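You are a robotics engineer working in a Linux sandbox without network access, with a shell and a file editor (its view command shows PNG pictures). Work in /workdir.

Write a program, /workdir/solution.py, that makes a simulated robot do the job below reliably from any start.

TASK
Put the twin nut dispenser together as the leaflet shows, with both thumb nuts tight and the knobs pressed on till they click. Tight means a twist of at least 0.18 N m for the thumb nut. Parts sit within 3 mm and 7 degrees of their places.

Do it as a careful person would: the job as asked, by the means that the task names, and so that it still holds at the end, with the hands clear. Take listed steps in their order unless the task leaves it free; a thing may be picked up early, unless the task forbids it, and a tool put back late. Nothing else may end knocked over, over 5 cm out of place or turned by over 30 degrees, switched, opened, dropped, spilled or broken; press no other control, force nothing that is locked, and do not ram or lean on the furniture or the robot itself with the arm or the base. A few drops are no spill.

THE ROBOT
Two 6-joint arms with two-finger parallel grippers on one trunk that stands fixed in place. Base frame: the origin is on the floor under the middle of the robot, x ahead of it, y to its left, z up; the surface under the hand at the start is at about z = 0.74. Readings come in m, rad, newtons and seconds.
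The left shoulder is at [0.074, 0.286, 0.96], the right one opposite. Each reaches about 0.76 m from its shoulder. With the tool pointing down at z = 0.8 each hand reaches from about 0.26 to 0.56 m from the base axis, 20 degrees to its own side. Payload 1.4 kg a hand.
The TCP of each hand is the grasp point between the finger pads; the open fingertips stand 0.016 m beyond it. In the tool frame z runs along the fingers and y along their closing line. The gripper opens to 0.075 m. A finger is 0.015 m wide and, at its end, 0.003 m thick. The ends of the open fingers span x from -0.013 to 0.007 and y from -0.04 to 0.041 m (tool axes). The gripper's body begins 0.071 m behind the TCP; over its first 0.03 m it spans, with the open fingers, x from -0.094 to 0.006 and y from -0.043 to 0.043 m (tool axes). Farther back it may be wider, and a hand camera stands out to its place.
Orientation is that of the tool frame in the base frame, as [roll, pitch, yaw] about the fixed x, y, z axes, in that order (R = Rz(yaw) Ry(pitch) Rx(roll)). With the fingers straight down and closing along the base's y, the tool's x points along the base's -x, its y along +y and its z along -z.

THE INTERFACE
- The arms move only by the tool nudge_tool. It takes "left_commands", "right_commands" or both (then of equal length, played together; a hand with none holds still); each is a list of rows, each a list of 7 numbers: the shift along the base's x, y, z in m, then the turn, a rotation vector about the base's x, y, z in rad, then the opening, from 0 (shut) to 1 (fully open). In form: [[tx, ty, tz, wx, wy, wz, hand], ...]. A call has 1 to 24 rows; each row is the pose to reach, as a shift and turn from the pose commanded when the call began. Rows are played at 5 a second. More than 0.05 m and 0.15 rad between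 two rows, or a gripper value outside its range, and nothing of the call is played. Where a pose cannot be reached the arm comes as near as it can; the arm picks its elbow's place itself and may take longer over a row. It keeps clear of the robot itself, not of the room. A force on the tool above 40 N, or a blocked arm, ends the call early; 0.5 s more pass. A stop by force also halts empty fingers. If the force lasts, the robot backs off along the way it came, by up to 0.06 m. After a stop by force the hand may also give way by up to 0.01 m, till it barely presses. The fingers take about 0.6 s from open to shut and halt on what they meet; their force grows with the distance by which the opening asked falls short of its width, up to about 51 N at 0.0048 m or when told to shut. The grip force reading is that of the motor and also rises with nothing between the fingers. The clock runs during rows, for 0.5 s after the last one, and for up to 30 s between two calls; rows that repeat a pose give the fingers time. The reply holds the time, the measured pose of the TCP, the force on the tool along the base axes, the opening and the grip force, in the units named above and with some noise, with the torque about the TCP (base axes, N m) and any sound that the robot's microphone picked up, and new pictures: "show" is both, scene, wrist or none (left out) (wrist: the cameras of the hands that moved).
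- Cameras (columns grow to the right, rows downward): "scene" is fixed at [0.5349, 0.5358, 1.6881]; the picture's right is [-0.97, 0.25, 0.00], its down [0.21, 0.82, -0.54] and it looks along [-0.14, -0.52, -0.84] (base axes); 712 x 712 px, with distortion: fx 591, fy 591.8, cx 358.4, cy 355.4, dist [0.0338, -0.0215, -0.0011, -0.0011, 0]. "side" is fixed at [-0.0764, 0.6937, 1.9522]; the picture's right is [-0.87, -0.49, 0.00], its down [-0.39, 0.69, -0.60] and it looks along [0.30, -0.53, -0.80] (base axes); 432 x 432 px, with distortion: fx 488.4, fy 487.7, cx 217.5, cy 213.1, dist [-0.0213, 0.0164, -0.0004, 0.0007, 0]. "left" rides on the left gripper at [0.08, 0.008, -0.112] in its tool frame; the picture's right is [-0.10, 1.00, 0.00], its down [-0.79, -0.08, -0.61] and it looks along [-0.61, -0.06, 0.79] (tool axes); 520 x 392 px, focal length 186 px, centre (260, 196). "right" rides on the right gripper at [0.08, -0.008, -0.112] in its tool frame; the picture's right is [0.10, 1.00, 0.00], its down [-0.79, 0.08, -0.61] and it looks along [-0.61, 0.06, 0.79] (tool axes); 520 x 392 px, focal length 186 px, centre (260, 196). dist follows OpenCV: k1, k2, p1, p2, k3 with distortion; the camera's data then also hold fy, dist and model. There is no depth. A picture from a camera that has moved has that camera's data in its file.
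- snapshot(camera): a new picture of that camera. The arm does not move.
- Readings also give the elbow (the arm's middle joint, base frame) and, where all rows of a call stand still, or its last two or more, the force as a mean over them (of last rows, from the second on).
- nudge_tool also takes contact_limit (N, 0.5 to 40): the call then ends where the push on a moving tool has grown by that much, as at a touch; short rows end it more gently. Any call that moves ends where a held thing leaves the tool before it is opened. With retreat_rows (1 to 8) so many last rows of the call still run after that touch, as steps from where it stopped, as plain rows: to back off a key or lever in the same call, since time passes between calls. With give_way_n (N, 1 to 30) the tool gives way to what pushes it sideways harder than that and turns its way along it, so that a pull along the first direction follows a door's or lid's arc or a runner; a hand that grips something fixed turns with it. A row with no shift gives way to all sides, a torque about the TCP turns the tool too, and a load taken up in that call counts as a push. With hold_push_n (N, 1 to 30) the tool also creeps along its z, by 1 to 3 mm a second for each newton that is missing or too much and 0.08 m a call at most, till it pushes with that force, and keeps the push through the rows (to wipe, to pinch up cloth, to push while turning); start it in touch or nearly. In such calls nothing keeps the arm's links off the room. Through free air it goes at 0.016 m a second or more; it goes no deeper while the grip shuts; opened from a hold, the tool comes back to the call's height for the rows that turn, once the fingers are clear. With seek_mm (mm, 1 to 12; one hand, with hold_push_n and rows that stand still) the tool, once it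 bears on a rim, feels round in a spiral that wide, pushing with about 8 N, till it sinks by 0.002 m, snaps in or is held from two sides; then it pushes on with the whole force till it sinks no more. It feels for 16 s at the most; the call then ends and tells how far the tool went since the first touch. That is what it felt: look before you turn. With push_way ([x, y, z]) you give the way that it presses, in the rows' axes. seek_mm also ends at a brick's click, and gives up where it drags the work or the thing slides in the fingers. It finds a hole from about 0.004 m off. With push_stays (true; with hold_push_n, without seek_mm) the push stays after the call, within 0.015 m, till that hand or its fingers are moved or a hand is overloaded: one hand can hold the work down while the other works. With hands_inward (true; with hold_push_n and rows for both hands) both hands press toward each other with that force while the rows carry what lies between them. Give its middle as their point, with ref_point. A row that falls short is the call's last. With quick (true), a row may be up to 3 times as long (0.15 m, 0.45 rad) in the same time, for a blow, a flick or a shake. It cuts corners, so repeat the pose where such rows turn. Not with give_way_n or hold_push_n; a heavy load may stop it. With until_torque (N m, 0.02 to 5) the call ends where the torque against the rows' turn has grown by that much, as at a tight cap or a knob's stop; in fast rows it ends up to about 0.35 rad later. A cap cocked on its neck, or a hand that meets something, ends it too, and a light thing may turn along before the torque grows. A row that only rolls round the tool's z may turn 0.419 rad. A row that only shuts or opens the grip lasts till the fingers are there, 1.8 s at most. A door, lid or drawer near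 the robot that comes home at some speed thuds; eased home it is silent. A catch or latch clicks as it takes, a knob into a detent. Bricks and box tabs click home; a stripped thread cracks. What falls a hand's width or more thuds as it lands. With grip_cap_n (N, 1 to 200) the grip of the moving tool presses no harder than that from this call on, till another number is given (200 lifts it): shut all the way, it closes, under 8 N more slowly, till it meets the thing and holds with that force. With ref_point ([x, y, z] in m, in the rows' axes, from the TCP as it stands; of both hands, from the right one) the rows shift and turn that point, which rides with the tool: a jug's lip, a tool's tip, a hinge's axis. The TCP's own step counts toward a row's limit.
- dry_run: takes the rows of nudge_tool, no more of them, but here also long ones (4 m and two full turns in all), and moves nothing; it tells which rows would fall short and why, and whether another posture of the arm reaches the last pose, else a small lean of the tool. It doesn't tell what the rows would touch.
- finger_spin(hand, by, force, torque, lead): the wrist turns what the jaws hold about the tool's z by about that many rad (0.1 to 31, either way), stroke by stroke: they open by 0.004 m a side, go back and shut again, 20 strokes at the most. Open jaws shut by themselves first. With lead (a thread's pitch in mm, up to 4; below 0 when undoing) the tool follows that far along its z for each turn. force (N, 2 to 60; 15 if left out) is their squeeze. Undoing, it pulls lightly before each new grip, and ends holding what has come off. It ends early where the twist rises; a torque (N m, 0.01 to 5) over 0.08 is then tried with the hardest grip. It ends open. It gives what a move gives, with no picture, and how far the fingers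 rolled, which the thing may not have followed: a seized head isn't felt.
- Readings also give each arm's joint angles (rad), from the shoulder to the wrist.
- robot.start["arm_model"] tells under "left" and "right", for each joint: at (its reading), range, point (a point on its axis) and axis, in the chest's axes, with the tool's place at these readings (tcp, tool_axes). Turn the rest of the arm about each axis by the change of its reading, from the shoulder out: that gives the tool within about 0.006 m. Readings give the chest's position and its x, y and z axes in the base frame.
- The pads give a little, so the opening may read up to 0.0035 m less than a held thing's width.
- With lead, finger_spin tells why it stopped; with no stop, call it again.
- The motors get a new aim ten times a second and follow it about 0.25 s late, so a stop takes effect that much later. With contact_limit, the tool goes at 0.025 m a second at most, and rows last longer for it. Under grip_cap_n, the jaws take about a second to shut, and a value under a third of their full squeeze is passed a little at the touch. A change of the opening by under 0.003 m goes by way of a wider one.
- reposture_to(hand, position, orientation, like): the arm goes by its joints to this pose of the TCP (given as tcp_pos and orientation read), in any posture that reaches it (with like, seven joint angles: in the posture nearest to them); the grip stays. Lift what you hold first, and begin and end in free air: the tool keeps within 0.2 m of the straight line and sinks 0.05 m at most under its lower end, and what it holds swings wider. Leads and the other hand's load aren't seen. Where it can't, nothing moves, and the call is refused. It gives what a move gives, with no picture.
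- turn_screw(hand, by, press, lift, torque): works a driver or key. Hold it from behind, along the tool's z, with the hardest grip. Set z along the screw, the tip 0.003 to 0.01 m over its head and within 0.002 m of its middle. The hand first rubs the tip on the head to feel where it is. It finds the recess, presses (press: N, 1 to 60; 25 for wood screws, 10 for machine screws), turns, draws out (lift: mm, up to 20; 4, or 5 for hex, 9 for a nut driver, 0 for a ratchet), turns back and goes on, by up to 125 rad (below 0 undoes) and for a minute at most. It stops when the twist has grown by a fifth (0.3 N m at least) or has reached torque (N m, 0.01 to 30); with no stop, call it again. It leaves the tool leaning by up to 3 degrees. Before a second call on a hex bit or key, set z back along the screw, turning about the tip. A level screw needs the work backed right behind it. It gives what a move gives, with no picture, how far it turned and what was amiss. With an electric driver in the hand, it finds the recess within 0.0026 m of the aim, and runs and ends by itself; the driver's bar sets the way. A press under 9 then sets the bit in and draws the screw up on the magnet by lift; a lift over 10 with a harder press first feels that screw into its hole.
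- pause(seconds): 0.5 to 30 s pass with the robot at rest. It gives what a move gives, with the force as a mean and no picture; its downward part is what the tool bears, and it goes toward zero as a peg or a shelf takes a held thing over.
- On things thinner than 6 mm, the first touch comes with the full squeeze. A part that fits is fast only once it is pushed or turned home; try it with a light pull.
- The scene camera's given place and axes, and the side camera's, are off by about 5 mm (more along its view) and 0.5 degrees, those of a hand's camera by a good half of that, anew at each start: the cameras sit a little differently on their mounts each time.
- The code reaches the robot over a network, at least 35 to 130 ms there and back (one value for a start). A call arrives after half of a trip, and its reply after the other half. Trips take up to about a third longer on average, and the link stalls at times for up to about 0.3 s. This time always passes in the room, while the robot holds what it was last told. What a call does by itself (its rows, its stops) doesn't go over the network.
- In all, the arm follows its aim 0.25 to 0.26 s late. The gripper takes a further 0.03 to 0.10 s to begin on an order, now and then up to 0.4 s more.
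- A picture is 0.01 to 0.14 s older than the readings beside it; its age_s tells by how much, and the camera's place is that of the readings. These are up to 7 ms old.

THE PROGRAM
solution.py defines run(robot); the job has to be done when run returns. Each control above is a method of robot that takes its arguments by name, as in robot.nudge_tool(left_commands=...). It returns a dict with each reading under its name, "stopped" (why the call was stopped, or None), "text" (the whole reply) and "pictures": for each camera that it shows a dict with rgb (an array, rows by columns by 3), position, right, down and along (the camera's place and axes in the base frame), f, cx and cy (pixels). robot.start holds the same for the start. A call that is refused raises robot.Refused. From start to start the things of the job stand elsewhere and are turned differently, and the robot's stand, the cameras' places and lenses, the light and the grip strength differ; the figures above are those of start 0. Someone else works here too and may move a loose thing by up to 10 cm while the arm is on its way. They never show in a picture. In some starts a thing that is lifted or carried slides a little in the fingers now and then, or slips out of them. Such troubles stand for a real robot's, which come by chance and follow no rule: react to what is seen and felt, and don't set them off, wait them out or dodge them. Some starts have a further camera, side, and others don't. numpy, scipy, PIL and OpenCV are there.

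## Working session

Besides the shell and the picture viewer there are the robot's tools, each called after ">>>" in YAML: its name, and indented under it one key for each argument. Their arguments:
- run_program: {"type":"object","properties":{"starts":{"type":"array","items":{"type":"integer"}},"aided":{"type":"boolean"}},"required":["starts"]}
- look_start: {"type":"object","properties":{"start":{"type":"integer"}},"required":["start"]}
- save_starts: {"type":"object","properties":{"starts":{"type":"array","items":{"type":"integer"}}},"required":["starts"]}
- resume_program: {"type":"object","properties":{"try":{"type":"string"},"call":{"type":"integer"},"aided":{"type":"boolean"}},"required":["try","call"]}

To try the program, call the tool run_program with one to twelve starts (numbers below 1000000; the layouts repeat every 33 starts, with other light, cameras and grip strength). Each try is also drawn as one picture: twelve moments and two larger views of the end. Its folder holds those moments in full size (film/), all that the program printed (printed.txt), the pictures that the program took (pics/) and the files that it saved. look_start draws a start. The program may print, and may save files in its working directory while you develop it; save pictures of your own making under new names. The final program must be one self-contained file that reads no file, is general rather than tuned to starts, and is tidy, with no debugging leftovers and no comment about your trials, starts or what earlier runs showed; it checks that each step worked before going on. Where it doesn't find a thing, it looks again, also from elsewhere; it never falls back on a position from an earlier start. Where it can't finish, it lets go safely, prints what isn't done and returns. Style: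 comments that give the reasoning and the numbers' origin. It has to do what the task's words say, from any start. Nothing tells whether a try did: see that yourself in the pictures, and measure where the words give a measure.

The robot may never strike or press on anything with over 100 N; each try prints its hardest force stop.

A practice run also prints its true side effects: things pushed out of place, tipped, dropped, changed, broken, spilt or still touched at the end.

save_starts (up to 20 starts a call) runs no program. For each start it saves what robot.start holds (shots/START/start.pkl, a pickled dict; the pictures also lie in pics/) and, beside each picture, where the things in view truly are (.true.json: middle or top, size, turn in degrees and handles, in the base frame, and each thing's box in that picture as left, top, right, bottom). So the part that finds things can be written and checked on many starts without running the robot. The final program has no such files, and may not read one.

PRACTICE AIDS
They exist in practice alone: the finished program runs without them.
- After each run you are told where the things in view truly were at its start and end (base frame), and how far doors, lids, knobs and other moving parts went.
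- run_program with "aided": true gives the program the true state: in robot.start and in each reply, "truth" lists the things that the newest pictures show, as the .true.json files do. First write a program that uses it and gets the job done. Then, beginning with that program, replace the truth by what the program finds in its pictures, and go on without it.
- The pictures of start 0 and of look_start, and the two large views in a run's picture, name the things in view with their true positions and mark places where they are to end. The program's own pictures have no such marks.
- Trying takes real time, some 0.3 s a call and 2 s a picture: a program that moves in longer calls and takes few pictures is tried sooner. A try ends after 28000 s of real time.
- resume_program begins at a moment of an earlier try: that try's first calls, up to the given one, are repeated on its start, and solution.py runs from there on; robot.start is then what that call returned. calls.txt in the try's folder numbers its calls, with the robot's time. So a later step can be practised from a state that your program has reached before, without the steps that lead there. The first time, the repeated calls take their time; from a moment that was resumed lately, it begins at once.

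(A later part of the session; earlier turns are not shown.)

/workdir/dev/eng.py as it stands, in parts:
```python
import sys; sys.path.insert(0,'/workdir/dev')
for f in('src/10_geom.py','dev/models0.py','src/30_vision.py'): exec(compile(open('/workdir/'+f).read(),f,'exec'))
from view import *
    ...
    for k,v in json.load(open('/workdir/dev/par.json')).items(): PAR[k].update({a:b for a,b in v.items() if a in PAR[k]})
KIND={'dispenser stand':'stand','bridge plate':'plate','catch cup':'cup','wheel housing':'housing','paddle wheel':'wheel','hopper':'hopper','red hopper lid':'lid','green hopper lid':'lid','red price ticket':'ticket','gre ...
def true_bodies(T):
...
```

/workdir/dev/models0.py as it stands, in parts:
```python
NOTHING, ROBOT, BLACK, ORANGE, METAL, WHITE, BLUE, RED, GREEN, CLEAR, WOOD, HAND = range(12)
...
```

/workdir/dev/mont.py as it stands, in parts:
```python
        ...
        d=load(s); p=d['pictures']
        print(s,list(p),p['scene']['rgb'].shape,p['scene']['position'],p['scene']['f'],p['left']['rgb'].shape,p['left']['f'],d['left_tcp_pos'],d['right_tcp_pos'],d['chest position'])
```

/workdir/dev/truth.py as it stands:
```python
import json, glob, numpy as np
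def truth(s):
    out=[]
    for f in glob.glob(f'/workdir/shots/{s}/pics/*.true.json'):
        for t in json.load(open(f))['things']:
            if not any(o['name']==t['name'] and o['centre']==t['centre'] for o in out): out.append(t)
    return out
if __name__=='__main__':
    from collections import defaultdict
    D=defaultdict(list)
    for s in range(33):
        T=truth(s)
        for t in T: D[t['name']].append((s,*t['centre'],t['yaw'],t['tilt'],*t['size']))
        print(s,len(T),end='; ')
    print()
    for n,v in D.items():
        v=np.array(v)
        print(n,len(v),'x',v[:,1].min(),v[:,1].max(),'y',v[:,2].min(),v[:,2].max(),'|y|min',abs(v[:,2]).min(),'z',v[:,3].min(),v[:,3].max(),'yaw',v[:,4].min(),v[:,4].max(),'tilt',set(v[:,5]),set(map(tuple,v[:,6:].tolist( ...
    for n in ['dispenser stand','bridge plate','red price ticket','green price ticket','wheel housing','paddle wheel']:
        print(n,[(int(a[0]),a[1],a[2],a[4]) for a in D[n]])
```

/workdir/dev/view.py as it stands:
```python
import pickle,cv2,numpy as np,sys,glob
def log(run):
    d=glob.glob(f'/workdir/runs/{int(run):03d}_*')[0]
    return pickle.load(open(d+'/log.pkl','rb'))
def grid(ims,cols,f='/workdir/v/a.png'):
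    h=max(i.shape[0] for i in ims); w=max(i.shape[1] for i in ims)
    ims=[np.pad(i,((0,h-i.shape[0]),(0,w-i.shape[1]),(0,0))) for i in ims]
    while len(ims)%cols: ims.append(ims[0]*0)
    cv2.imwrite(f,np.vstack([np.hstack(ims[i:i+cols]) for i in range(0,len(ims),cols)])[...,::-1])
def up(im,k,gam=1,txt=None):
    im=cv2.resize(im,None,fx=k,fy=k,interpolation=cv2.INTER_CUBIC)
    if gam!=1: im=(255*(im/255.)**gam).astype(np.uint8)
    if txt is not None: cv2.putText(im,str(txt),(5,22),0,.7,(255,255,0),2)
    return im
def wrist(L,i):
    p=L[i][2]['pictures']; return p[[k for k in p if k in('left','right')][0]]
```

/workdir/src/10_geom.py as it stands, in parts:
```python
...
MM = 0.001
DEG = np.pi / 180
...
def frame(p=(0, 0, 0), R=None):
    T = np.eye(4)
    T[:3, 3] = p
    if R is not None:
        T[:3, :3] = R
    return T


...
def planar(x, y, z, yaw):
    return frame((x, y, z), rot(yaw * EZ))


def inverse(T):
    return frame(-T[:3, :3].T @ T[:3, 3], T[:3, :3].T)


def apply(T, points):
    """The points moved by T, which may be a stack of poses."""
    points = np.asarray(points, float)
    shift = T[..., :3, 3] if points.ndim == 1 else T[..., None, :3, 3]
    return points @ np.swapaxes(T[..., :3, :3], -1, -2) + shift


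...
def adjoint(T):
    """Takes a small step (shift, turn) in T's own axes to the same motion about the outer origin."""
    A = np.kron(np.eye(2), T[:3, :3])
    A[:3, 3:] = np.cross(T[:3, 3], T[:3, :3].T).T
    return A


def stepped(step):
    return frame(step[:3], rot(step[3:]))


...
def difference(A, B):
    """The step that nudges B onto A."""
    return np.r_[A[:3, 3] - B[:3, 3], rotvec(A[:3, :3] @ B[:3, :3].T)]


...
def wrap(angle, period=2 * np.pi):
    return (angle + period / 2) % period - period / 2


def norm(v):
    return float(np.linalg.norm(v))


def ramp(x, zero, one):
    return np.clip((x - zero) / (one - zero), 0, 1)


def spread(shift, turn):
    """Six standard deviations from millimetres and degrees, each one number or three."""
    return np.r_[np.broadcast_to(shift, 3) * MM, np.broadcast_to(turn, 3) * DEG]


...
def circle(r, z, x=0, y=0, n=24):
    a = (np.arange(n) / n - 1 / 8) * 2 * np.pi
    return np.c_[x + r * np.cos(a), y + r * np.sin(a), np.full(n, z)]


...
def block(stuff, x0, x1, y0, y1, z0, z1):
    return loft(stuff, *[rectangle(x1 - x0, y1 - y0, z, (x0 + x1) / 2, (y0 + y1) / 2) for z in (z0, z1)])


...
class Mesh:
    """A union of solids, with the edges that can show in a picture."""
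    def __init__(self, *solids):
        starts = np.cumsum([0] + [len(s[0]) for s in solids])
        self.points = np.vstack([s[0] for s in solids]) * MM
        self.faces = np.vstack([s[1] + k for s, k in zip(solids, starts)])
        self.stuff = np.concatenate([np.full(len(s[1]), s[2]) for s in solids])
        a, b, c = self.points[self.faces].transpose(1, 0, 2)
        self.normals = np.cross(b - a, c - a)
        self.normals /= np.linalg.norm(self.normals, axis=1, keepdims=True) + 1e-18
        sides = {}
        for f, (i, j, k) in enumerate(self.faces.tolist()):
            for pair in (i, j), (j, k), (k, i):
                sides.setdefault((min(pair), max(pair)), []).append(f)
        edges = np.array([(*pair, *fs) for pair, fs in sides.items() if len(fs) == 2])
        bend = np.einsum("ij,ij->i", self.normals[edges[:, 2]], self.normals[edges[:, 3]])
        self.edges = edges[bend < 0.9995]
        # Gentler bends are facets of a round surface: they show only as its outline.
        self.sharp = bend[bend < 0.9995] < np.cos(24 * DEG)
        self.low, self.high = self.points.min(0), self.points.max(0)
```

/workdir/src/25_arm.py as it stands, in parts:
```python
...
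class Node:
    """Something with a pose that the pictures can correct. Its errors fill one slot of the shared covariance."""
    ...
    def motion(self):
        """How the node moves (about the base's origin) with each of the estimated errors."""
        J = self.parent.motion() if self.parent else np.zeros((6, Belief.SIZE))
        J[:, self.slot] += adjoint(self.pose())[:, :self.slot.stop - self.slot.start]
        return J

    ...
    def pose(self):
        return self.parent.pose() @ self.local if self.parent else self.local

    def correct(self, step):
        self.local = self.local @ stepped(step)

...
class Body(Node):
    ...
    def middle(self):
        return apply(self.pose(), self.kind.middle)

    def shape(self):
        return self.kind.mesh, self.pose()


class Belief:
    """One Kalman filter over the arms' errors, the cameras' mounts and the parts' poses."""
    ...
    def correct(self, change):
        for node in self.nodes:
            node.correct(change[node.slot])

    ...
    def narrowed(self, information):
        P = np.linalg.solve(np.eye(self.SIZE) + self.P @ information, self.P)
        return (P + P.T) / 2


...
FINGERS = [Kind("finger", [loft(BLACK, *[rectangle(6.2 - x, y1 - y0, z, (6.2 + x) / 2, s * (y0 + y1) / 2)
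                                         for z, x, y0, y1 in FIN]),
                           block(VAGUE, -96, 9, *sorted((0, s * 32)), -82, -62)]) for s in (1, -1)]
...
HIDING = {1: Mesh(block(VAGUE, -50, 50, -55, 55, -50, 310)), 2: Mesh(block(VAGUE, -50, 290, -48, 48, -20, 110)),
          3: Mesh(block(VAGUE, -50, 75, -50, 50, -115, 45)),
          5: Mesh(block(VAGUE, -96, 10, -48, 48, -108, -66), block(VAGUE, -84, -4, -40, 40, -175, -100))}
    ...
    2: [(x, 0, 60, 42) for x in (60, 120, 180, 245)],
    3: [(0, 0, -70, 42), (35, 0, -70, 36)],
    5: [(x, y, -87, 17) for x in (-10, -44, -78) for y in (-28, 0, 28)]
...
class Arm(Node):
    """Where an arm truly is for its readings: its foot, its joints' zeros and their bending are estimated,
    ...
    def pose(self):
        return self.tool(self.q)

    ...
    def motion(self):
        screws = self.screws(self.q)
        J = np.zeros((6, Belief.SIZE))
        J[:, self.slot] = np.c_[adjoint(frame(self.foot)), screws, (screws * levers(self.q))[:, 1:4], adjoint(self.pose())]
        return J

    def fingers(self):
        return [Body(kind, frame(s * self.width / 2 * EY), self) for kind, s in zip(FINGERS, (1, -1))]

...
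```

View /workdir/v/a.png

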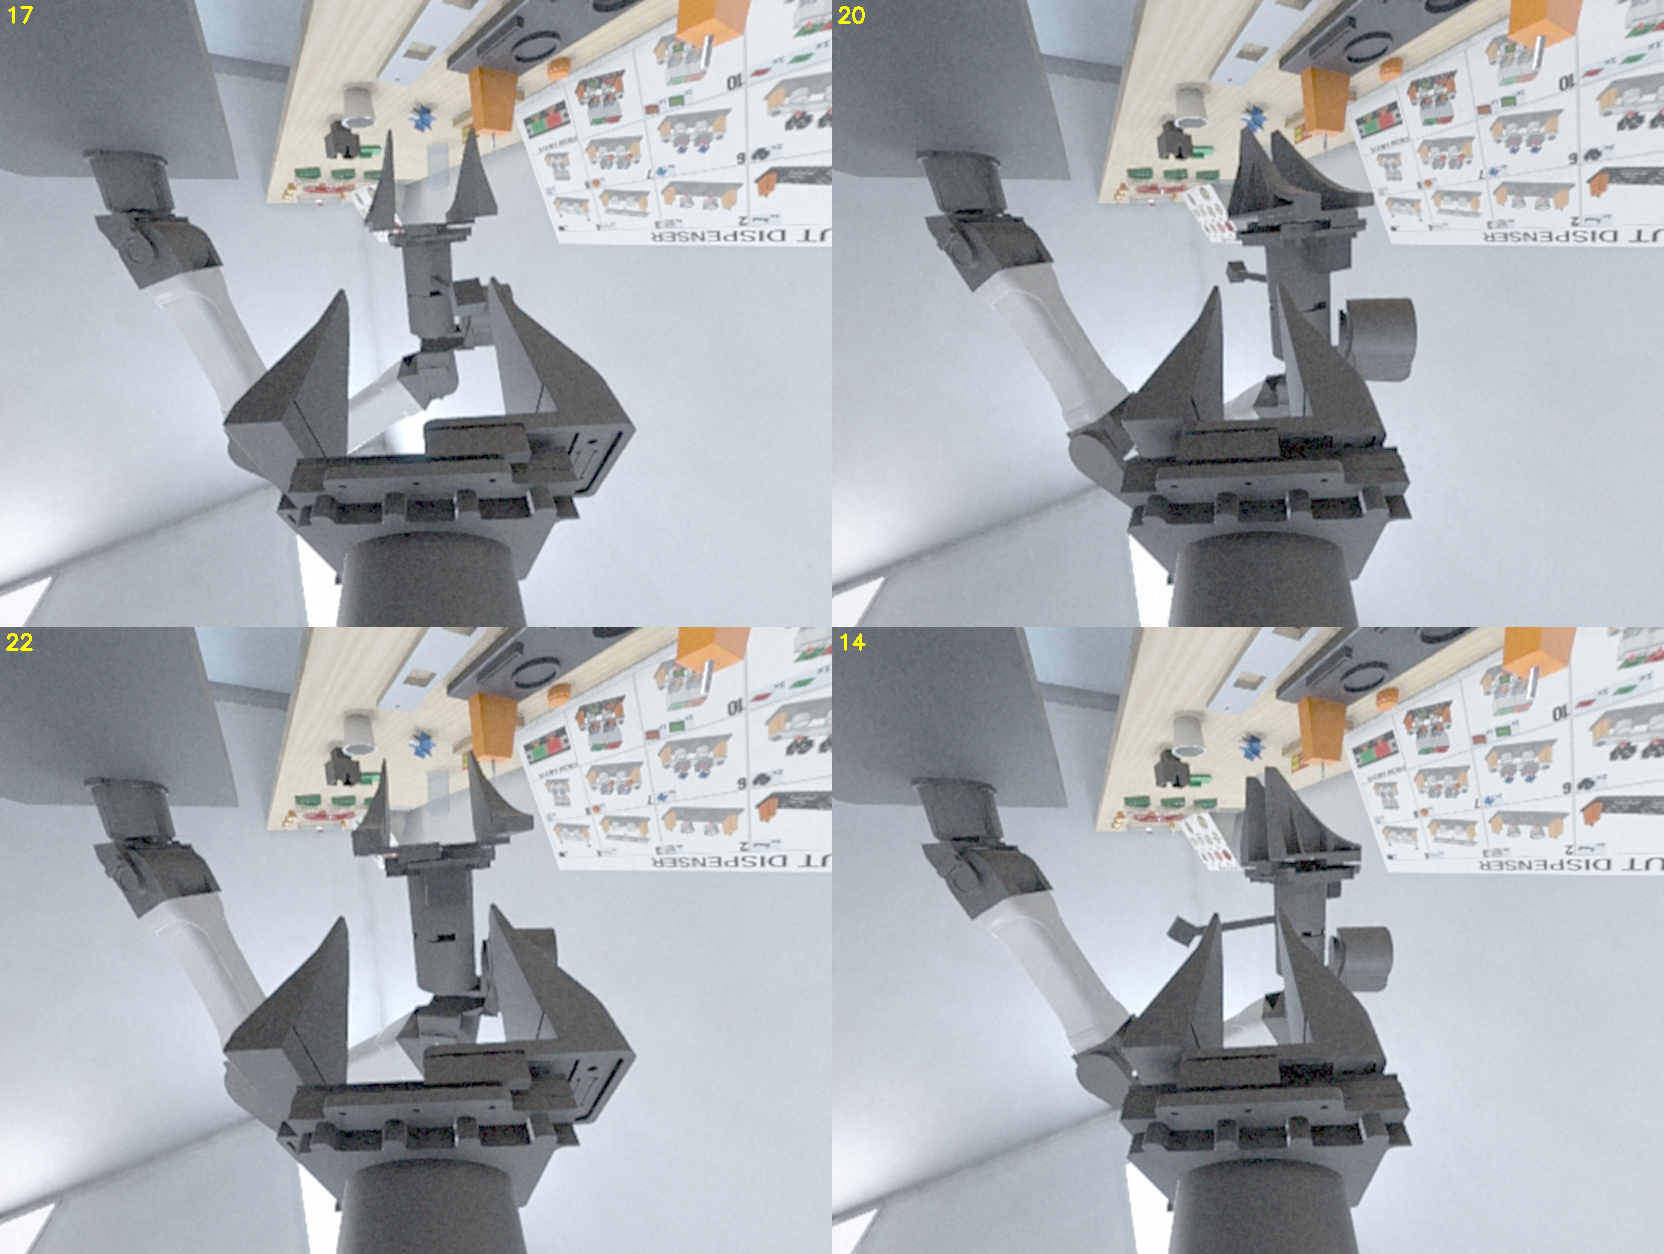

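```bash
cd /workdir; cp src/30_vision.py dev/old_vision.py; cp src/10_geom.py dev/old_geom.py; sed -i "s#('src/10_geom.py','dev/models0.py','src/30_vision.py')#('dev/old_geom.py','dev/models0.py','dev/old_vision.py')#" dev/eng.py
python - <<'E'
s=open('src/25_arm.py').read()
s=s.replace("3: [(0, 0, -70, 42), (35, 0, -70, 36)],","3: [(0, 0, -50, 42), (62, 0, -74, 42)],").replace("Mesh(block(VAGUE, -50, 75, -50, 50, -115, 45))","Mesh(block(VAGUE, -50, 105, -50, 50, -115, 45))")
open('src/25_arm.py','w').write(s)
E
cat > src/30_vision.py <<'E'


# ------------------------------------------------------------------ pictures

class View:
    """One picture, freed of lens distortion, with the camera's pose T (x right, y down, z along)."""

    def __init__(self, picture):
        rgb = np.ascontiguousarray(picture["rgb"])
        self.f, self.c = float(picture["f"]), np.array([picture["cx"], picture["cy"]], float) - 0.5
        if "dist" in picture:
            K = np.array([[self.f, 0, self.c[0]], [0, self.f, self.c[1]], [0, 0, 1]])
            given = K.copy()
            given[1, 1] = picture["fy"]
            maps = cv2.initUndistortRectifyMap(given, np.array(picture["dist"], float), None, K,
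                                               rgb.shape[1::-1], cv2.CV_32FC1)
            rgb = cv2.remap(rgb, *maps, cv2.INTER_CUBIC, borderMode=cv2.BORDER_REPLICATE)
        self.rgb = rgb
        self.size = np.array(rgb.shape[1::-1])
        u, _, vt = np.linalg.svd(np.array([picture["right"], picture["down"], picture["along"]]).T)
        self.T = frame(picture["position"], u @ vt)
        # The power lifts the weak edges of the black parts.
        self.tone = cv2.GaussianBlur(255 * (rgb.astype(np.float32) / 255) ** 0.8, (0, 0), 0.6)
        self.blockers, self.looks, self.distances, self.near = [], {}, None, {}

    def pixels(self, local):
        return local[..., :2] / np.maximum(local[..., 2:], 1e-4) * self.f + self.c

    def project(self, points):
        return self.pixels(apply(inverse(self.T), points))

    def rays(self, pixels):
        return np.c_[(pixels - self.c) / self.f, np.ones(len(pixels))]

    def at_height(self, pixels, z):
        way = self.rays(np.atleast_2d(pixels)) @ self.T[:3, :3].T
        return self.T[:3, 3] + way * ((z - self.T[2, 3]) / np.minimum(way[:, 2], -1e-3))[:, None]

    def inside(self, pixels, margin=2):
        return np.all((pixels > margin) & (pixels < self.size - 1 - margin), axis=-1)

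    def wood_colour(self):
        """The table's colour in this picture, or None if too little of it shows."""
        grid = np.mgrid[0:self.size[0]:4, 0:self.size[1]:4].reshape(2, -1).T
        x, y, _ = self.at_height(grid, TABLE).T
        colours = self.rgb[grid[:, 1], grid[:, 0]].astype(float)
        r, g, b = colours.T
        wood = (x > 0.25) & (x < 0.7) & (abs(y) < 0.8) & (r > 1.16 * b) & (r > 0.97 * g) & (r < 1.25 * g) & (b > 55)
        return np.median(colours[wood], 0) if wood.sum() > 500 else None

    def classify(self, wood):
        """How much each pixel looks like each material. Measuring against the table's colour takes out
        the light and the camera's cast; grey things then lie at a = -0.12, b = 0.22."""
        colour = cv2.GaussianBlur(self.rgb.astype(np.float32), (0, 0), 0.7) + 8
        r, g, b = np.log(colour / (wood + 8).astype(np.float32)).transpose(2, 0, 1)
        a, b, light = r - g, b - g, (r + g + b) / 3
        looks = {RED: ramp(a, 0.15, 0.4) * ramp(b + 0.3 * a, -0.1, 0.1),
                 ORANGE: ramp(a, 0.12, 0.3) * ramp(b + 0.3 * a, 0, -0.2),
                 GREEN: ramp(a, -0.2, -0.45) * ramp(b, 0.2, 0.05), BLUE: ramp(a, -0.2, -0.35) * ramp(b, 0.32, 0.48)}
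        plain = 1 - np.minimum(sum(looks.values()), 1)
        grey = ramp(b - a, 0.08, 0.22)
        looks[BLACK] = plain * ramp(light + 0.35 * (1 - grey), -0.4, -0.8)
        looks[WHITE] = looks[METAL] = looks[CLEAR] = plain * grey * ramp(light, -1.1, -0.7)
        looks[WOOD] = plain * (1 - grey) * ramp(light, -1.4, -1.0)
        self.looks = looks

    def nearness(self, sigma):
        """For eight directions, how near each pixel is to an edge that runs that way,
        less what the clutter around it would give by chance."""
        if self.distances is None:
            smooth = cv2.GaussianBlur(self.tone, (0, 0), 0.6)
            grey = smooth.mean(2, keepdims=True)
            channels = np.concatenate([grey, 1.4 * (smooth - grey)], axis=2)
            gx, gy = (cv2.Sobel(channels, cv2.CV_32F, *order) for order in ((1, 0), (0, 1)))
            xx, yy, xy = (np.einsum("ijk,ijk->ij", u, v) for u, v in ((gx, gx), (gy, gy), (gx, gy)))
            angle, size = 0.5 * np.arctan2(2 * xy, xx - yy), np.sqrt(xx + yy)
            edges = cv2.Canny((size * np.cos(angle)).astype(np.int16), (size * np.sin(angle)).astype(np.int16),
                              30, 50, L2gradient=True) > 0
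            self.distances = []
            for k in range(8):
                free = np.ones(edges.shape, np.uint8)
                free[edges] = abs(wrap(angle[edges] - k * np.pi / 8, np.pi)) > 0.3
                self.distances.append(np.minimum(cv2.distanceTransform(free, cv2.DIST_L2, 3) * 8, 255).astype(np.uint8))
        if sigma not in self.near:
            table = np.exp(-0.5 * (np.arange(256) / 8 / sigma) ** 2).astype(np.float32)
            maps = [cv2.LUT(d, table) for d in self.distances]
            self.near[sigma] = np.array([m - 0.7 * cv2.blur(m, (31, 31)) for m in maps])
        return self.near[sigma]


def read(image, pixels):
    """Bilinear lookup at pixels of shape (rows, columns, 2)."""
    return cv2.remap(image, pixels.astype(np.float32), None, cv2.INTER_LINEAR, borderMode=cv2.BORDER_REPLICATE)


def cast(view, shapes, pixels):
    """Depth, normal and material of the nearest opaque surface behind each pixel, and which shape it is."""
    rays = view.rays(pixels).astype(np.float32)
    near = np.zeros(len(rays), np.float32)
    normals, stuff, owner = np.zeros((len(rays), 3)), np.full(len(rays), NOTHING), np.full(len(rays), -1)
    to_camera = inverse(view.T)
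    for index, (mesh, T) in enumerate(shapes):
        T = to_camera @ T
        points = apply(T, mesh.points)
        chosen = np.arange(len(rays))
        if points[:, 2].min() > 0.005:
            spots = view.pixels(points)
            chosen = np.flatnonzero(np.all((pixels >= spots.min(0)) & (pixels <= spots.max(0)), axis=1))
        if not len(chosen) or points[:, 2].max() < 0.005:
            continue
        a, b, c = points[mesh.faces].transpose(1, 0, 2)
        spans = np.cross(b, c), np.cross(c, a), np.cross(a, b)
        volume = np.einsum("ij,ij->i", a, spans[0])
        front = np.flatnonzero((volume < -1e-15) & (mesh.stuff != CLEAR))
        if not len(front):
            continue
        # A ray's weights on a triangle's corners are all positive where it hits; they sum to 1 / depth.
        w = [rays[chosen] @ (span[front] / volume[front, None]).T.astype(np.float32) for span in spans]
        nearness = (w[0] + w[1] + w[2]) * (np.minimum(np.minimum(w[0], w[1]), w[2]) > -1e-4)
        face = nearness.argmax(1)
        nearness = nearness[np.arange(len(face)), face]
        nearer = nearness > near[chosen]
        chosen, face = chosen[nearer], front[face[nearer]]
        near[chosen], owner[chosen] = nearness[nearer], index
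        normals[chosen], stuff[chosen] = mesh.normals[face] @ T[:3, :3].T, mesh.stuff[face]
    return 1 / np.maximum(near, 0.01), normals, stuff, owner


class Outline:
    """Points along the edges of one shape that a view should show, past the other shapes."""

    def __init__(self, view, mesh, pose, others=(), spacing=2.5):
        T = inverse(view.T) @ pose
        points = apply(T, mesh.points)
        a, b = points[mesh.edges[:, 0]], points[mesh.edges[:, 1]]
        facing = np.einsum("ikj,ij->ik", mesh.normals[mesh.edges[:, 2:]] @ T[:3, :3].T, a) < 0
        clear = mesh.stuff[mesh.edges[:, 2]] == CLEAR
        shown = (facing[:, 0] != facing[:, 1]) | (mesh.sharp & (facing[:, 0] | clear))
        shown = np.flatnonzero(shown & (np.minimum(a[:, 2], b[:, 2]) > 0.004))
        length = np.minimum(np.linalg.norm(view.pixels(a[shown]) - view.pixels(b[shown]), axis=1), 600)
        count = np.maximum(np.round(length / spacing), length > 0.8).astype(int)
        edge = np.repeat(shown, count)
        t = (np.arange(len(edge)) - np.repeat(np.cumsum(count) - count, count) + 0.5) / np.repeat(count, count)
        t = t * a[edge, 2] / (t * a[edge, 2] + (1 - t) * b[edge, 2])
        start, end = mesh.points[mesh.edges[edge, 0]], mesh.points[mesh.edges[edge, 1]]
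        self.own = start + t[:, None] * (end - start)
        self.way = (end - start) / np.linalg.norm(end - start, axis=1, keepdims=True)
        self.length, self.clear = np.repeat(length / np.maximum(count, 1), count), clear[edge]
        self.update(view, pose)
        self.keep(view.inside(self.pixel))
        # Look just beside each point: the edge shows if nothing is in front and its two sides differ.
        beside = np.vstack([self.pixel - 0.4 * self.normal, self.pixel + 0.4 * self.normal])
        depth, normal, stuff, owner = cast(view, [(mesh, pose), *others, *view.blockers], beside)
        depth, normal, owner = depth.reshape(2, -1), normal.reshape(2, -1, 3), owner.reshape(2, -1)
        self.sides = stuff.reshape(2, -1).T
        z = self.local[:, 2]
        slack = 0.3 * MM + 2.0 * z / view.f
        free = (depth.min(0) > z - 2.5 * slack) & (depth.max(0) > z - slack) & np.all(self.sides != VAGUE, axis=1)
        hit = view.rays(beside).reshape(2, -1, 3) * depth[..., None]
        differ = (((normal[0] * normal[1]).sum(1) < 0.93) | (abs(((hit[0] - hit[1]) * normal[0]).sum(1)) > MM)
                  | (self.sides[:, 0] != self.sides[:, 1]) | self.clear)
        # On the shape's rim: +1 where the normal points out of it, -1 where it points in.
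        self.outward = (owner[0] == 0).astype(float) - (owner[1] == 0)
        self.plain = (self.sides[:, 0] != self.sides[:, 1]) | self.clear
        self.keep(free & differ)

    def keep(self, chosen):
        for name, value in vars(self).items():
            setattr(self, name, value[chosen])

    def update(self, view, pose):
        self.world = apply(pose, self.own)
        self.local = apply(inverse(view.T), self.world)
        self.pixel = view.pixels(self.local)
        way = self.way @ pose[:3, :3].T @ view.T[:3, :3]
        tangent = way[:, :2] * self.local[:, 2:] - self.local[:, :2] * way[:, 2:]
        self.normal = tangent[:, ::-1] * [-1, 1] / (np.linalg.norm(tangent, axis=1, keepdims=True) + 1e-12)

    def gradient(self, view, pivot):
        """How far each point moves along its normal, in pixels, for a rigid step about the pivot."""
        x, z = self.local[:, :2], self.local[:, 2:]
        G = np.c_[self.normal, -(self.normal * x).sum(1, keepdims=True) / z] * view.f / z @ view.T[:3, :3].T
        return np.c_[G, np.cross(self.world - pivot, G)]

    def match(self, view, sigma):
        """How far along its normal each point's edge is in the picture, and the belief in that."""
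        reach = np.ceil(2.5 * sigma)
        s = np.arange(-reach - 2, reach + 2.01, 0.5)
        line = self.pixel[:, None] + s[:, None] * self.normal[:, None]
        along = (self.normal[:, ::-1] * [-1, 1])[:, None]
        colour = sum(read(view.tone, line + k * along) for k in (-1, 0, 1)) / 3
        step = colour[:, 4:-2] - colour[:, 2:-4]
        grey = step.mean(2, keepdims=True)
        strength = np.sqrt(grey[..., 0] ** 2 + 2 * ((step - grey) ** 2).sum(2))
        left, mid, right = strength[:, :-2], strength[:, 1:-1], strength[:, 2:]
        place = s[4:-4] + 0.25 * np.clip((right - left) / np.maximum(2 * mid - left - right, 1e-6), -1, 1)
        quality = (mid > left) * (mid >= right) * mid ** 2 / (mid ** 2 + 7.0 ** 2) * (1 + np.minimum(mid, 60) / 60) / 2
        # The colours beside a step should be those of the model, and black is darker than what lies beside it.
        for stuff in set(self.sides.ravel()) - {NOTHING}:
            look = read(view.looks[stuff], line)
            for side, beside in enumerate((look[:, 1:-7], look[:, 7:-1])):
                quality *= np.where(self.sides[:, side, None] == stuff, 0.3 + 0.7 * ramp(beside, 0, 0.6), 1)
        lighter = np.diff((self.sides != BLACK).astype(int), axis=1)
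        quality *= np.where(lighter * grey[:, 1:-1, 0] < -0.3 * mid, 0.1, 1)
        weight = quality * np.exp(-0.5 * (place / sigma) ** 2)
        total = weight.sum(1)
        return (weight * place).sum(1) / (total + 1e-9), total / (total + 0.08)

    def rate(self, view, steps, pivot, sigma):
        """How well the points sit on the picture's edges after each rigid step about the pivot."""
        pick = slice(None, None, 1 + len(self.length) // 120)
        to_camera = view.T[:3, :3].T
        turns = (to_camera @ Rotation.from_rotvec(steps[:, 3:]).as_matrix()).astype(np.float32)
        local = (self.world[pick] - pivot).astype(np.float32) @ turns.transpose(0, 2, 1)
        local += ((pivot + steps[:, :3] - view.T[:3, 3]) @ to_camera.T)[:, None]
        pixel = np.clip(np.rint(view.pixels(local)), 0, view.size - 1).astype(int)
        direction = np.rint(np.arctan2(self.normal[pick, 1], self.normal[pick, 0]) / (np.pi / 8)).astype(int) % 8
        weight = (self.length * np.where(self.clear, 0.5, np.where(self.plain, 1, 0.4)))[pick] * pick.step
        return view.nearness(sigma)[direction, pixel[..., 1], pixel[..., 0]] @ weight


def anneal(score, covariance, sigmas, count=360):
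    """Particle search, coarse to fine, for the step that scores best among those that the covariance allows."""
    values, vectors = np.linalg.eigh(covariance)
    root = vectors * np.sqrt(np.maximum(values, 0))
    random = np.random.default_rng(0)
    z = random.standard_normal((3 * count, len(root)))
    z[0] = 0
    stride = 0.5
    for sigma in np.repeat(sigmas, 2):
        value = score(z @ root.T, sigma) - 1.5 * (z ** 2).sum(1)
        best = z[np.argsort(-value)[:count // 12]]
        z = np.repeat(best, 12, axis=0)
        z = np.vstack([best, z + stride * random.standard_normal(z.shape) * random.random((len(z), 1))])
        stride *= 0.75
    return best[0] @ root.T


class Fit:
    """Brings the belief into line with one picture. Afterwards, support[body] is the share of
    the body's outline that the picture shows, for those bodies of which enough should be in view."""

    GOOD = 0.5

    def __init__(self, belief, view, camera, bodies, others):
        self.belief, self.view, self.camera = belief, view, camera
        self.bodies, self.everything = bodies, [*bodies, *others]
        self.change, self.P, self.support = np.zeros(Belief.SIZE), belief.P, {}
        self.trace()
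        self.search()
        self.refine((2, 1.4))
        self.trace()
        self.judge()
        for body in [b for b in self.outlines if self.support[b] < self.GOOD]:
            del self.outlines[body]
        self.refine((1.2, 1))
        belief.P = self.P

    def trace(self):
        self.view.T = self.camera.pose()
        shapes = {body: body.shape() for body in self.everything}
        self.outlines = {}
        for body in self.bodies:
            outline = Outline(self.view, *shapes[body], [shape for b, shape in shapes.items() if b is not body])
            if outline.length[outline.plain].sum() > 25:
                self.outlines[body] = outline

    def relative(self, body, pivot):
        """The body's motion against the camera, about the pivot."""
        return adjoint(frame(-pivot)) @ (body.motion() - self.camera.motion())

    def blur(self, body, P):
        """The doubt about where the body's outline is in the picture, in pixels."""
        G = self.outlines[body].gradient(self.view, np.zeros(3)) @ self.relative(body, np.zeros(3))
        return np.sqrt(((G @ P) * G).sum(1).mean())

    def search(self):
        """Where the doubt is too wide for the edges to be followed, searches: first for the camera
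        (with all that it does not carry), then for each body that is still in doubt."""
        view, found = self.view, {}
        apart = [b for b in self.outlines if b.root() is not self.camera.root()]
        if apart and min(self.blur(b, self.P) for b in apart) > 1.5:
            pivot = view.T[:3, 3]
            spreads = [J @ self.P @ J.T for J in (self.relative(b, pivot) for b in apart)]
            step = anneal(lambda s, sigma: sum(self.outlines[b].rate(view, s, pivot, sigma) for b in apart),
                          min(spreads, key=np.trace), (6, 4, 2.5))
            for body in apart:
                shift = self.outlines[body].gradient(view, pivot) @ step
                found[body] = self.evidence(body, shift, np.ones(len(shift)), 3.0)
            self.solve(found.values())
            self.trace()
        for body in sorted(self.outlines, key=lambda b: -self.outlines[b].length.sum()):
            blur = self.blur(body, self.P)
            if blur > 1.5:
                outline, pivot = self.outlines[body], body.middle()
                J = self.relative(body, pivot)
                step = anneal(lambda s, sigma: outline.rate(view, s, pivot, sigma), J @ self.P @ J.T,
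                              (6, 4, 2.5, 1.5) if blur > 4 else (2.5, 1.5), 180)
                shift = outline.gradient(view, pivot) @ step
                found[body] = self.evidence(body, shift, np.ones(len(shift)), 1.5)
                self.solve(found.values())

    def evidence(self, body, shift, weight, slack):
        """What shifts of the body's outline say about the errors, as an information matrix and vector.

        Neighbouring points err together, so a floor is set under the doubt: slack pixels for the
        whole outline, and as much for its swelling, which blur and sharpening bring about."""
        outline, pivot = self.outlines[body], body.middle()
        G = np.c_[outline.gradient(self.view, pivot), outline.outward]
        weight = weight * outline.length / 2
        H, g = G.T @ (G * weight[:, None]), G.T @ (weight * shift)
        H[6, 6] += 1 / (1.5 * slack) ** 2
        H, g = H[:6, :6] - np.outer(H[:6, 6], H[6, :6]) / H[6, 6], g[:6] - H[:6, 6] * g[6] / H[6, 6]
        pixel = slack * norm(pivot - self.view.T[:3, 3]) / self.view.f + 0.1 * MM
        floor = np.repeat([pixel, pixel / body.kind.radius], 3) ** 2
        damp = np.linalg.inv(np.eye(6) + H * floor)
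        J = self.relative(body, pivot)
        information = J.T @ damp @ H @ J
        return information, J.T @ damp @ g + information @ self.change

    def solve(self, evidence):
        self.P = self.belief.narrowed(sum((H for H, _ in evidence), np.zeros_like(self.P)))
        change = self.P @ sum((g for _, g in evidence), np.zeros(Belief.SIZE))
        self.belief.correct(change - self.change)
        self.change = change
        self.view.T = self.camera.pose()
        for body, outline in self.outlines.items():
            outline.update(self.view, body.pose())

    def refine(self, sigmas):
        for sigma in sigmas:
            self.solve([self.evidence(body, *outline.match(self.view, sigma), 0.2)
                        for body, outline in self.outlines.items()])

    def judge(self):
        for body, outline in self.outlines.items():
            shift, belief = outline.match(self.view, 1.0)
            self.support[body] = np.average(ramp(belief, 0.2, 0.7) * (abs(shift) < 1.2),
                                            weights=outline.length * outline.plain)
E
cat > src/40_world.py <<'E'


# ------------------------------------------------------------------ the robot's picture of the room

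class World:
    def __init__(self, start):
        self.belief = Belief()
        self.arms = {name: self.belief.add(Arm(name, start), Arm.PRIOR) for name in ("left", "right")}
        self.cameras, self.woods, self.bodies = {}, {}, []
        for arm in self.arms.values():
            self.drift(arm, np.inf)

    def drift(self, arm, way):
        """After the tool has gone this way (m), less is known of its wobble."""
        kept = np.exp(-way / 0.15)
        slot = slice(arm.slot.start + 15, arm.slot.stop)
        P = self.belief.P
        P[slot] *= kept
        P[:, slot] *= kept
        P[slot, slot] += np.diag(Arm.WOBBLE ** 2 * (1 - kept ** 2))
        arm.errors[15:] *= kept

    def read(self, reply):
        for arm in self.arms.values():
            before = arm.told
            arm.read(reply)
            step = difference(arm.told, before)
            self.drift(arm, norm(step[:3]) + 0.2 * norm(step[3:]))

    def add(self, kind, pose, sd):
        body = self.belief.add(Body(kind, pose), sd)
        self.bodies.append(body)
        return body

    def view(self, name, picture):
        view, arm = View(picture), self.arms.get(name)
        if name not in self.cameras:
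            # How far the cameras sit from their told places is given with the robot's description.
            mount = Node(inverse(arm.told) @ view.T, arm) if arm else Node(view.T)
            self.cameras[name] = self.belief.add(mount, spread(2.7, 0.3) if arm else spread((5, 5, 9), 0.5))
        view.T = self.cameras[name].pose()
        view.blockers = [shape for other in self.arms.values() for shape in other.shapes(other is arm)]
        wood = view.wood_colour()
        if wood is not None:
            self.woods[name] = wood
        view.classify(self.woods.get(name, np.array([165, 153, 122])))
        return view

    def absorb(self, name, picture, chosen=None, fingers=False):
        """Fits the chosen bodies (or all) to a picture; gives the view and their support."""
        view = self.view(name, picture)
        shown = [b for b in self.bodies if self.in_view(view, b)]
        bodies = [b for b in shown if chosen is None or b in chosen]
        if fingers:
            meshes = [kind.mesh for kind in FINGERS]
            own = self.arms[name].fingers()
            view.blockers = [s for s in view.blockers if s[0] not in meshes or norm(s[1][:3, 3] - view.T[:3, 3]) > 0.17]
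            bodies += own
        fit = Fit(self.belief, view, self.cameras[name], bodies, [b for b in shown if b not in bodies])
        return view, fit.support

    @staticmethod
    def in_view(view, body):
        local = apply(inverse(view.T), body.middle())
        size = view.f * body.kind.radius / max(local[2], 0.02)
        return local[2] > -body.kind.radius and size > 7 and view.inside(view.pixels(local), -1.5 * size - 15)
E
cat > dev/core.py <<'E'
import sys,glob,os; sys.path.insert(0,'/workdir/dev')
for _f in sorted(glob.glob('/workdir/src/*.py')): exec(compile(open(_f).read(),_f,'exec'))
from view import grid,up,log
from truth import truth
from mont import load
import pickle,time
np.set_printoptions(precision=3,suppress=True,linewidth=170)
KIND={'dispenser stand':STAND,'bridge plate':PLATE,'catch cup':CUP,'wheel housing':HOUSING,'paddle wheel':WHEEL,'hopper':HOPPER,'red hopper lid':RED_LID,'green hopper lid':GREEN_LID,'red price ticket':RED_TICKET,'green price ticket':GREEN_TICKET,'thumb nut':NUT,'wheel knob':KNOB}
def true_bodies(T):
    out=[]
    for t in T:
        k=KIND[t['name']]; x,y,z=t['centre']; yaw=t['yaw']*DEG
        if k is STAND and yaw>0: yaw-=np.pi
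        out.append((k,planar(x,y,TABLE+k.rest,yaw)@frame(-k.middle*[1,1,0])))
    return out
def draw(view,bodies,k=2,box=None,gam=.6,txt=None,sup={}):
    im=up(view.rgb,k,gam); S=[b.shape() for b in bodies]
    for i,b in enumerate(bodies):
        o=Outline(view,*S[i],S[:i]+S[i+1:],spacing=2)
        c=(255,0,255) if sup.get(b,1)>=Fit.GOOD else (255,0,0)
        for p in o.pixel: cv2.circle(im,tuple(np.round(((p+.5)*k-.5)*4).astype(int)),3,c,-1,shift=2)
        if b in sup and len(o.pixel): cv2.putText(im,'%.2f'%sup[b],tuple((o.pixel.min(0)*k).astype(int)),0,.45,(0,0,255),1)
    if box is not None: im=im[max(0,int(box[1]*k)):int(box[3]*k),max(0,int(box[0]*k)):int(box[2]*k)]
    im=im.copy()
    if txt is not None: cv2.putText(im,str(txt),(5,22),0,.7,(255,255,0),2)
    return im
E
cat > dev/t_est.py <<'E'
from core import *
run,st=int(sys.argv[1]),int(sys.argv[2]); L=log(run); w=World(L[0][2]); rng=np.random.default_rng(0)
TB=true_bodies(truth(st))
for k,T in TB: w.add(k,T@stepped(rng.normal(size=6)*spread((3,3,0),(0,0,2))),spread((4,4,.2),(.1,.1,3)))
ims=[]
for i,(n,k,r) in enumerate(L[:6]):
    w.read(r)
    for c in sorted(r.get('pictures',{}),key=lambda c:c in w.arms):
        t=time.time(); v,s=w.absorb(c,r['pictures'][c],fingers=c in w.arms)
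        print(i,c,'%.2fs'%(time.time()-t),' '.join('%s:%.2f'%(b.kind.name[:5],x) for b,x in s.items()))
        if c in w.arms and i in(1,3,5): ims.append(draw(v,w.bodies,1.5,txt=(i,c),sup=s))
for b,(k,T) in zip(w.bodies,TB): print(k.name,difference(b.pose(),T)[[0,1,2,5]]*[1e3,1e3,1e3,57.3],np.sqrt(np.diag(w.belief.P)[b.slot])[[0,1,5]]*[1e3,1e3,57])
for a in w.arms.values(): print(a.errors[:3]*1e3,a.errors[3:12]/DEG,a.errors[12:15])
grid(ims,2)
E
cd dev; python t_est.py 9 26
```

```text
0 scene 0.74s stand:0.89 bridg:0.96 cup:0.97 housi:0.95 paddl:0.99 hoppe:0.82 red l:1.00 red t:0.96 cup:0.70 housi:0.99 paddl:0.97 hoppe:0.87 green:0.99 green:0.91 thumb:1.00 knob:0.98
0 side 0.32s stand:0.98 bridg:0.95 cup:0.77 housi:1.00 paddl:1.00 hoppe:0.86 red l:1.00 cup:0.75 housi:0.95 hoppe:0.92
0 right 0.65s stand:0.88 bridg:0.95 cup:0.99 housi:0.95 paddl:0.99 hoppe:0.64 red t:0.69 cup:0.91 housi:0.86 paddl:0.97 green:0.85 green:0.79 thumb:0.70 finge:0.96 finge:0.96
0 left 0.59s stand:0.99 bridg:0.93 paddl:1.00 hoppe:0.85 red l:1.00 red t:0.75 cup:0.87 housi:0.99 paddl:0.91 hoppe:0.94 green:0.88 thumb:1.00 finge:0.94 finge:0.94
1 scene 0.18s stand:0.86 bridg:0.96 cup:0.96 housi:0.94 paddl:0.97 hoppe:0.81 red l:1.00 red t:0.99 cup:0.76 housi:0.99 paddl:0.94 hoppe:0.92 green:0.94 green:0.92 thumb:1.00 knob:0.97
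1 right 0.30s red t:0.71 cup:1.00 housi:1.00 paddl:0.84 hoppe:0.83 green:0.99 finge:0.98 finge:0.96
1 left 0.48s stand:0.97 bridg:0.96 cup:0.96 housi:1.00 paddl:0.93 hoppe:0.75 red t:0.92 cup:0.90 housi:0.93 paddl:0.99 hoppe:0.88 thumb:1.00 knob:1.00 finge:0.94 finge:0.97
2 right 0.19s red t:0.65 paddl:0.91 hoppe:0.86 green:0.98 green:0.66 finge:0.99 finge:0.97
2 left 0.52s stand:0.96 bridg:0.94 cup:0.99 housi:0.98 paddl:0.92 hoppe:0.90 red t:0.98 paddl:0.93 hoppe:0.80 green:0.82 green:0.82 knob:1.00 finge:0.95 finge:1.00
3 right 0.36s stand:0.92 bridg:0.96 cup:0.99 housi:1.00 paddl:1.00 hoppe:0.68 red t:0.74 cup:0.94 housi:0.87 paddl:0.99 hoppe:0.61 green:0.80 green:0.68 thumb:0.78 finge:1.00 finge:0.97
3 left 0.32s stand:0.94 bridg:0.84 cup:1.00 housi:1.00 paddl:0.96 hoppe:0.83 red l:1.00 red t:0.87 paddl:0.90 hoppe:0.83 green:0.88 thumb:1.00 finge:0.95 finge:1.00
4 right 0.41s stand:0.84 cup:0.96 housi:1.00 paddl:0.95 hoppe:0.83 red l:1.00 red t:0.65 green:0.70 knob:0.88 finge:1.00 finge:0.96
4 left 0.21s cup:0.77 housi:1.00 hoppe:0.99 finge:0.94 finge:1.00
5 scene 0.19s stand:0.87 bridg:0.97 cup:0.97 housi:0.90 paddl:0.94 hoppe:0.85 red l:1.00 red t:1.00 cup:0.84 housi:0.99 paddl:0.96 hoppe:0.88 green:0.97 green:0.94 thumb:1.00 knob:0.97
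5 right 0.25s stand:0.93 bridg:0.96 cup:1.00 housi:1.00 paddl:0.98 hoppe:0.78 red l:0.98 green:0.74 thumb:0.86 knob:1.00 finge:1.00 finge:0.96
5 left 0.14s red l:1.00 finge:0.92 finge:1.00
stand [ 1.33  -1.224  0.578 -0.061] [0.992 0.986 0.145]
bridge plate [ 0.639 -0.222 -0.005 -0.266] [1.02  1.005 0.157]
cup [ 2.205  1.181 -0.104 -0.948] [1.162 1.022 2.67 ]
housing [ 2.143  0.761  0.006 -0.254] [1.298 1.148 0.303]
paddle wheel [ 0.317  0.84  -0.153  0.755] [1.028 1.053 0.369]
hopper [ 1.564  1.623 -0.008  0.349] [1.005 1.257 0.197]
red lid [ 0.763  2.72  -0.099  0.455] [1.274 1.265 0.293]
red ticket [ 0.832 -1.358 -0.168  0.997] [1.064 1.224 0.603]
cup [ 0.8   -1.447 -0.037  1.14 ] [1.053 1.202 2.73 ]
housing [ 0.96  -1.155 -0.072 -0.336] [1.4   1.068 0.354]
paddle wheel [ 0.463 -0.841  0.1   -0.077] [1.079 1.164 0.437]
hopper [ 2.716 -3.576 -0.007  0.057] [1.185 1.568 0.295]
green lid [ 1.398 -3.086 -0.041 -0.122] [1.614 1.171 0.414]
green ticket [ 1.674 -0.625 -0.1   -0.9  ] [1.063 1.122 0.592]
thumb nut [0.7   0.468 0.17  3.584] [1.058 1.098 2.954]
knob [ 1.339  0.908 -0.072  2.098] [1.134 1.033 2.956]
[2.712 4.043 2.551] [ 0.237 -0.833 -0.024 -0.578  1.258 -0.117  0.841 -1.955  0.763] [-0.019  0.012  0.06 ]
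[ 0.361 -1.665 -1.375] [-0.142 -0.607 -0.034 -0.209  0.653 -0.697  0.758 -0.056  2.776] [-0.008  0.016  0.063]
```

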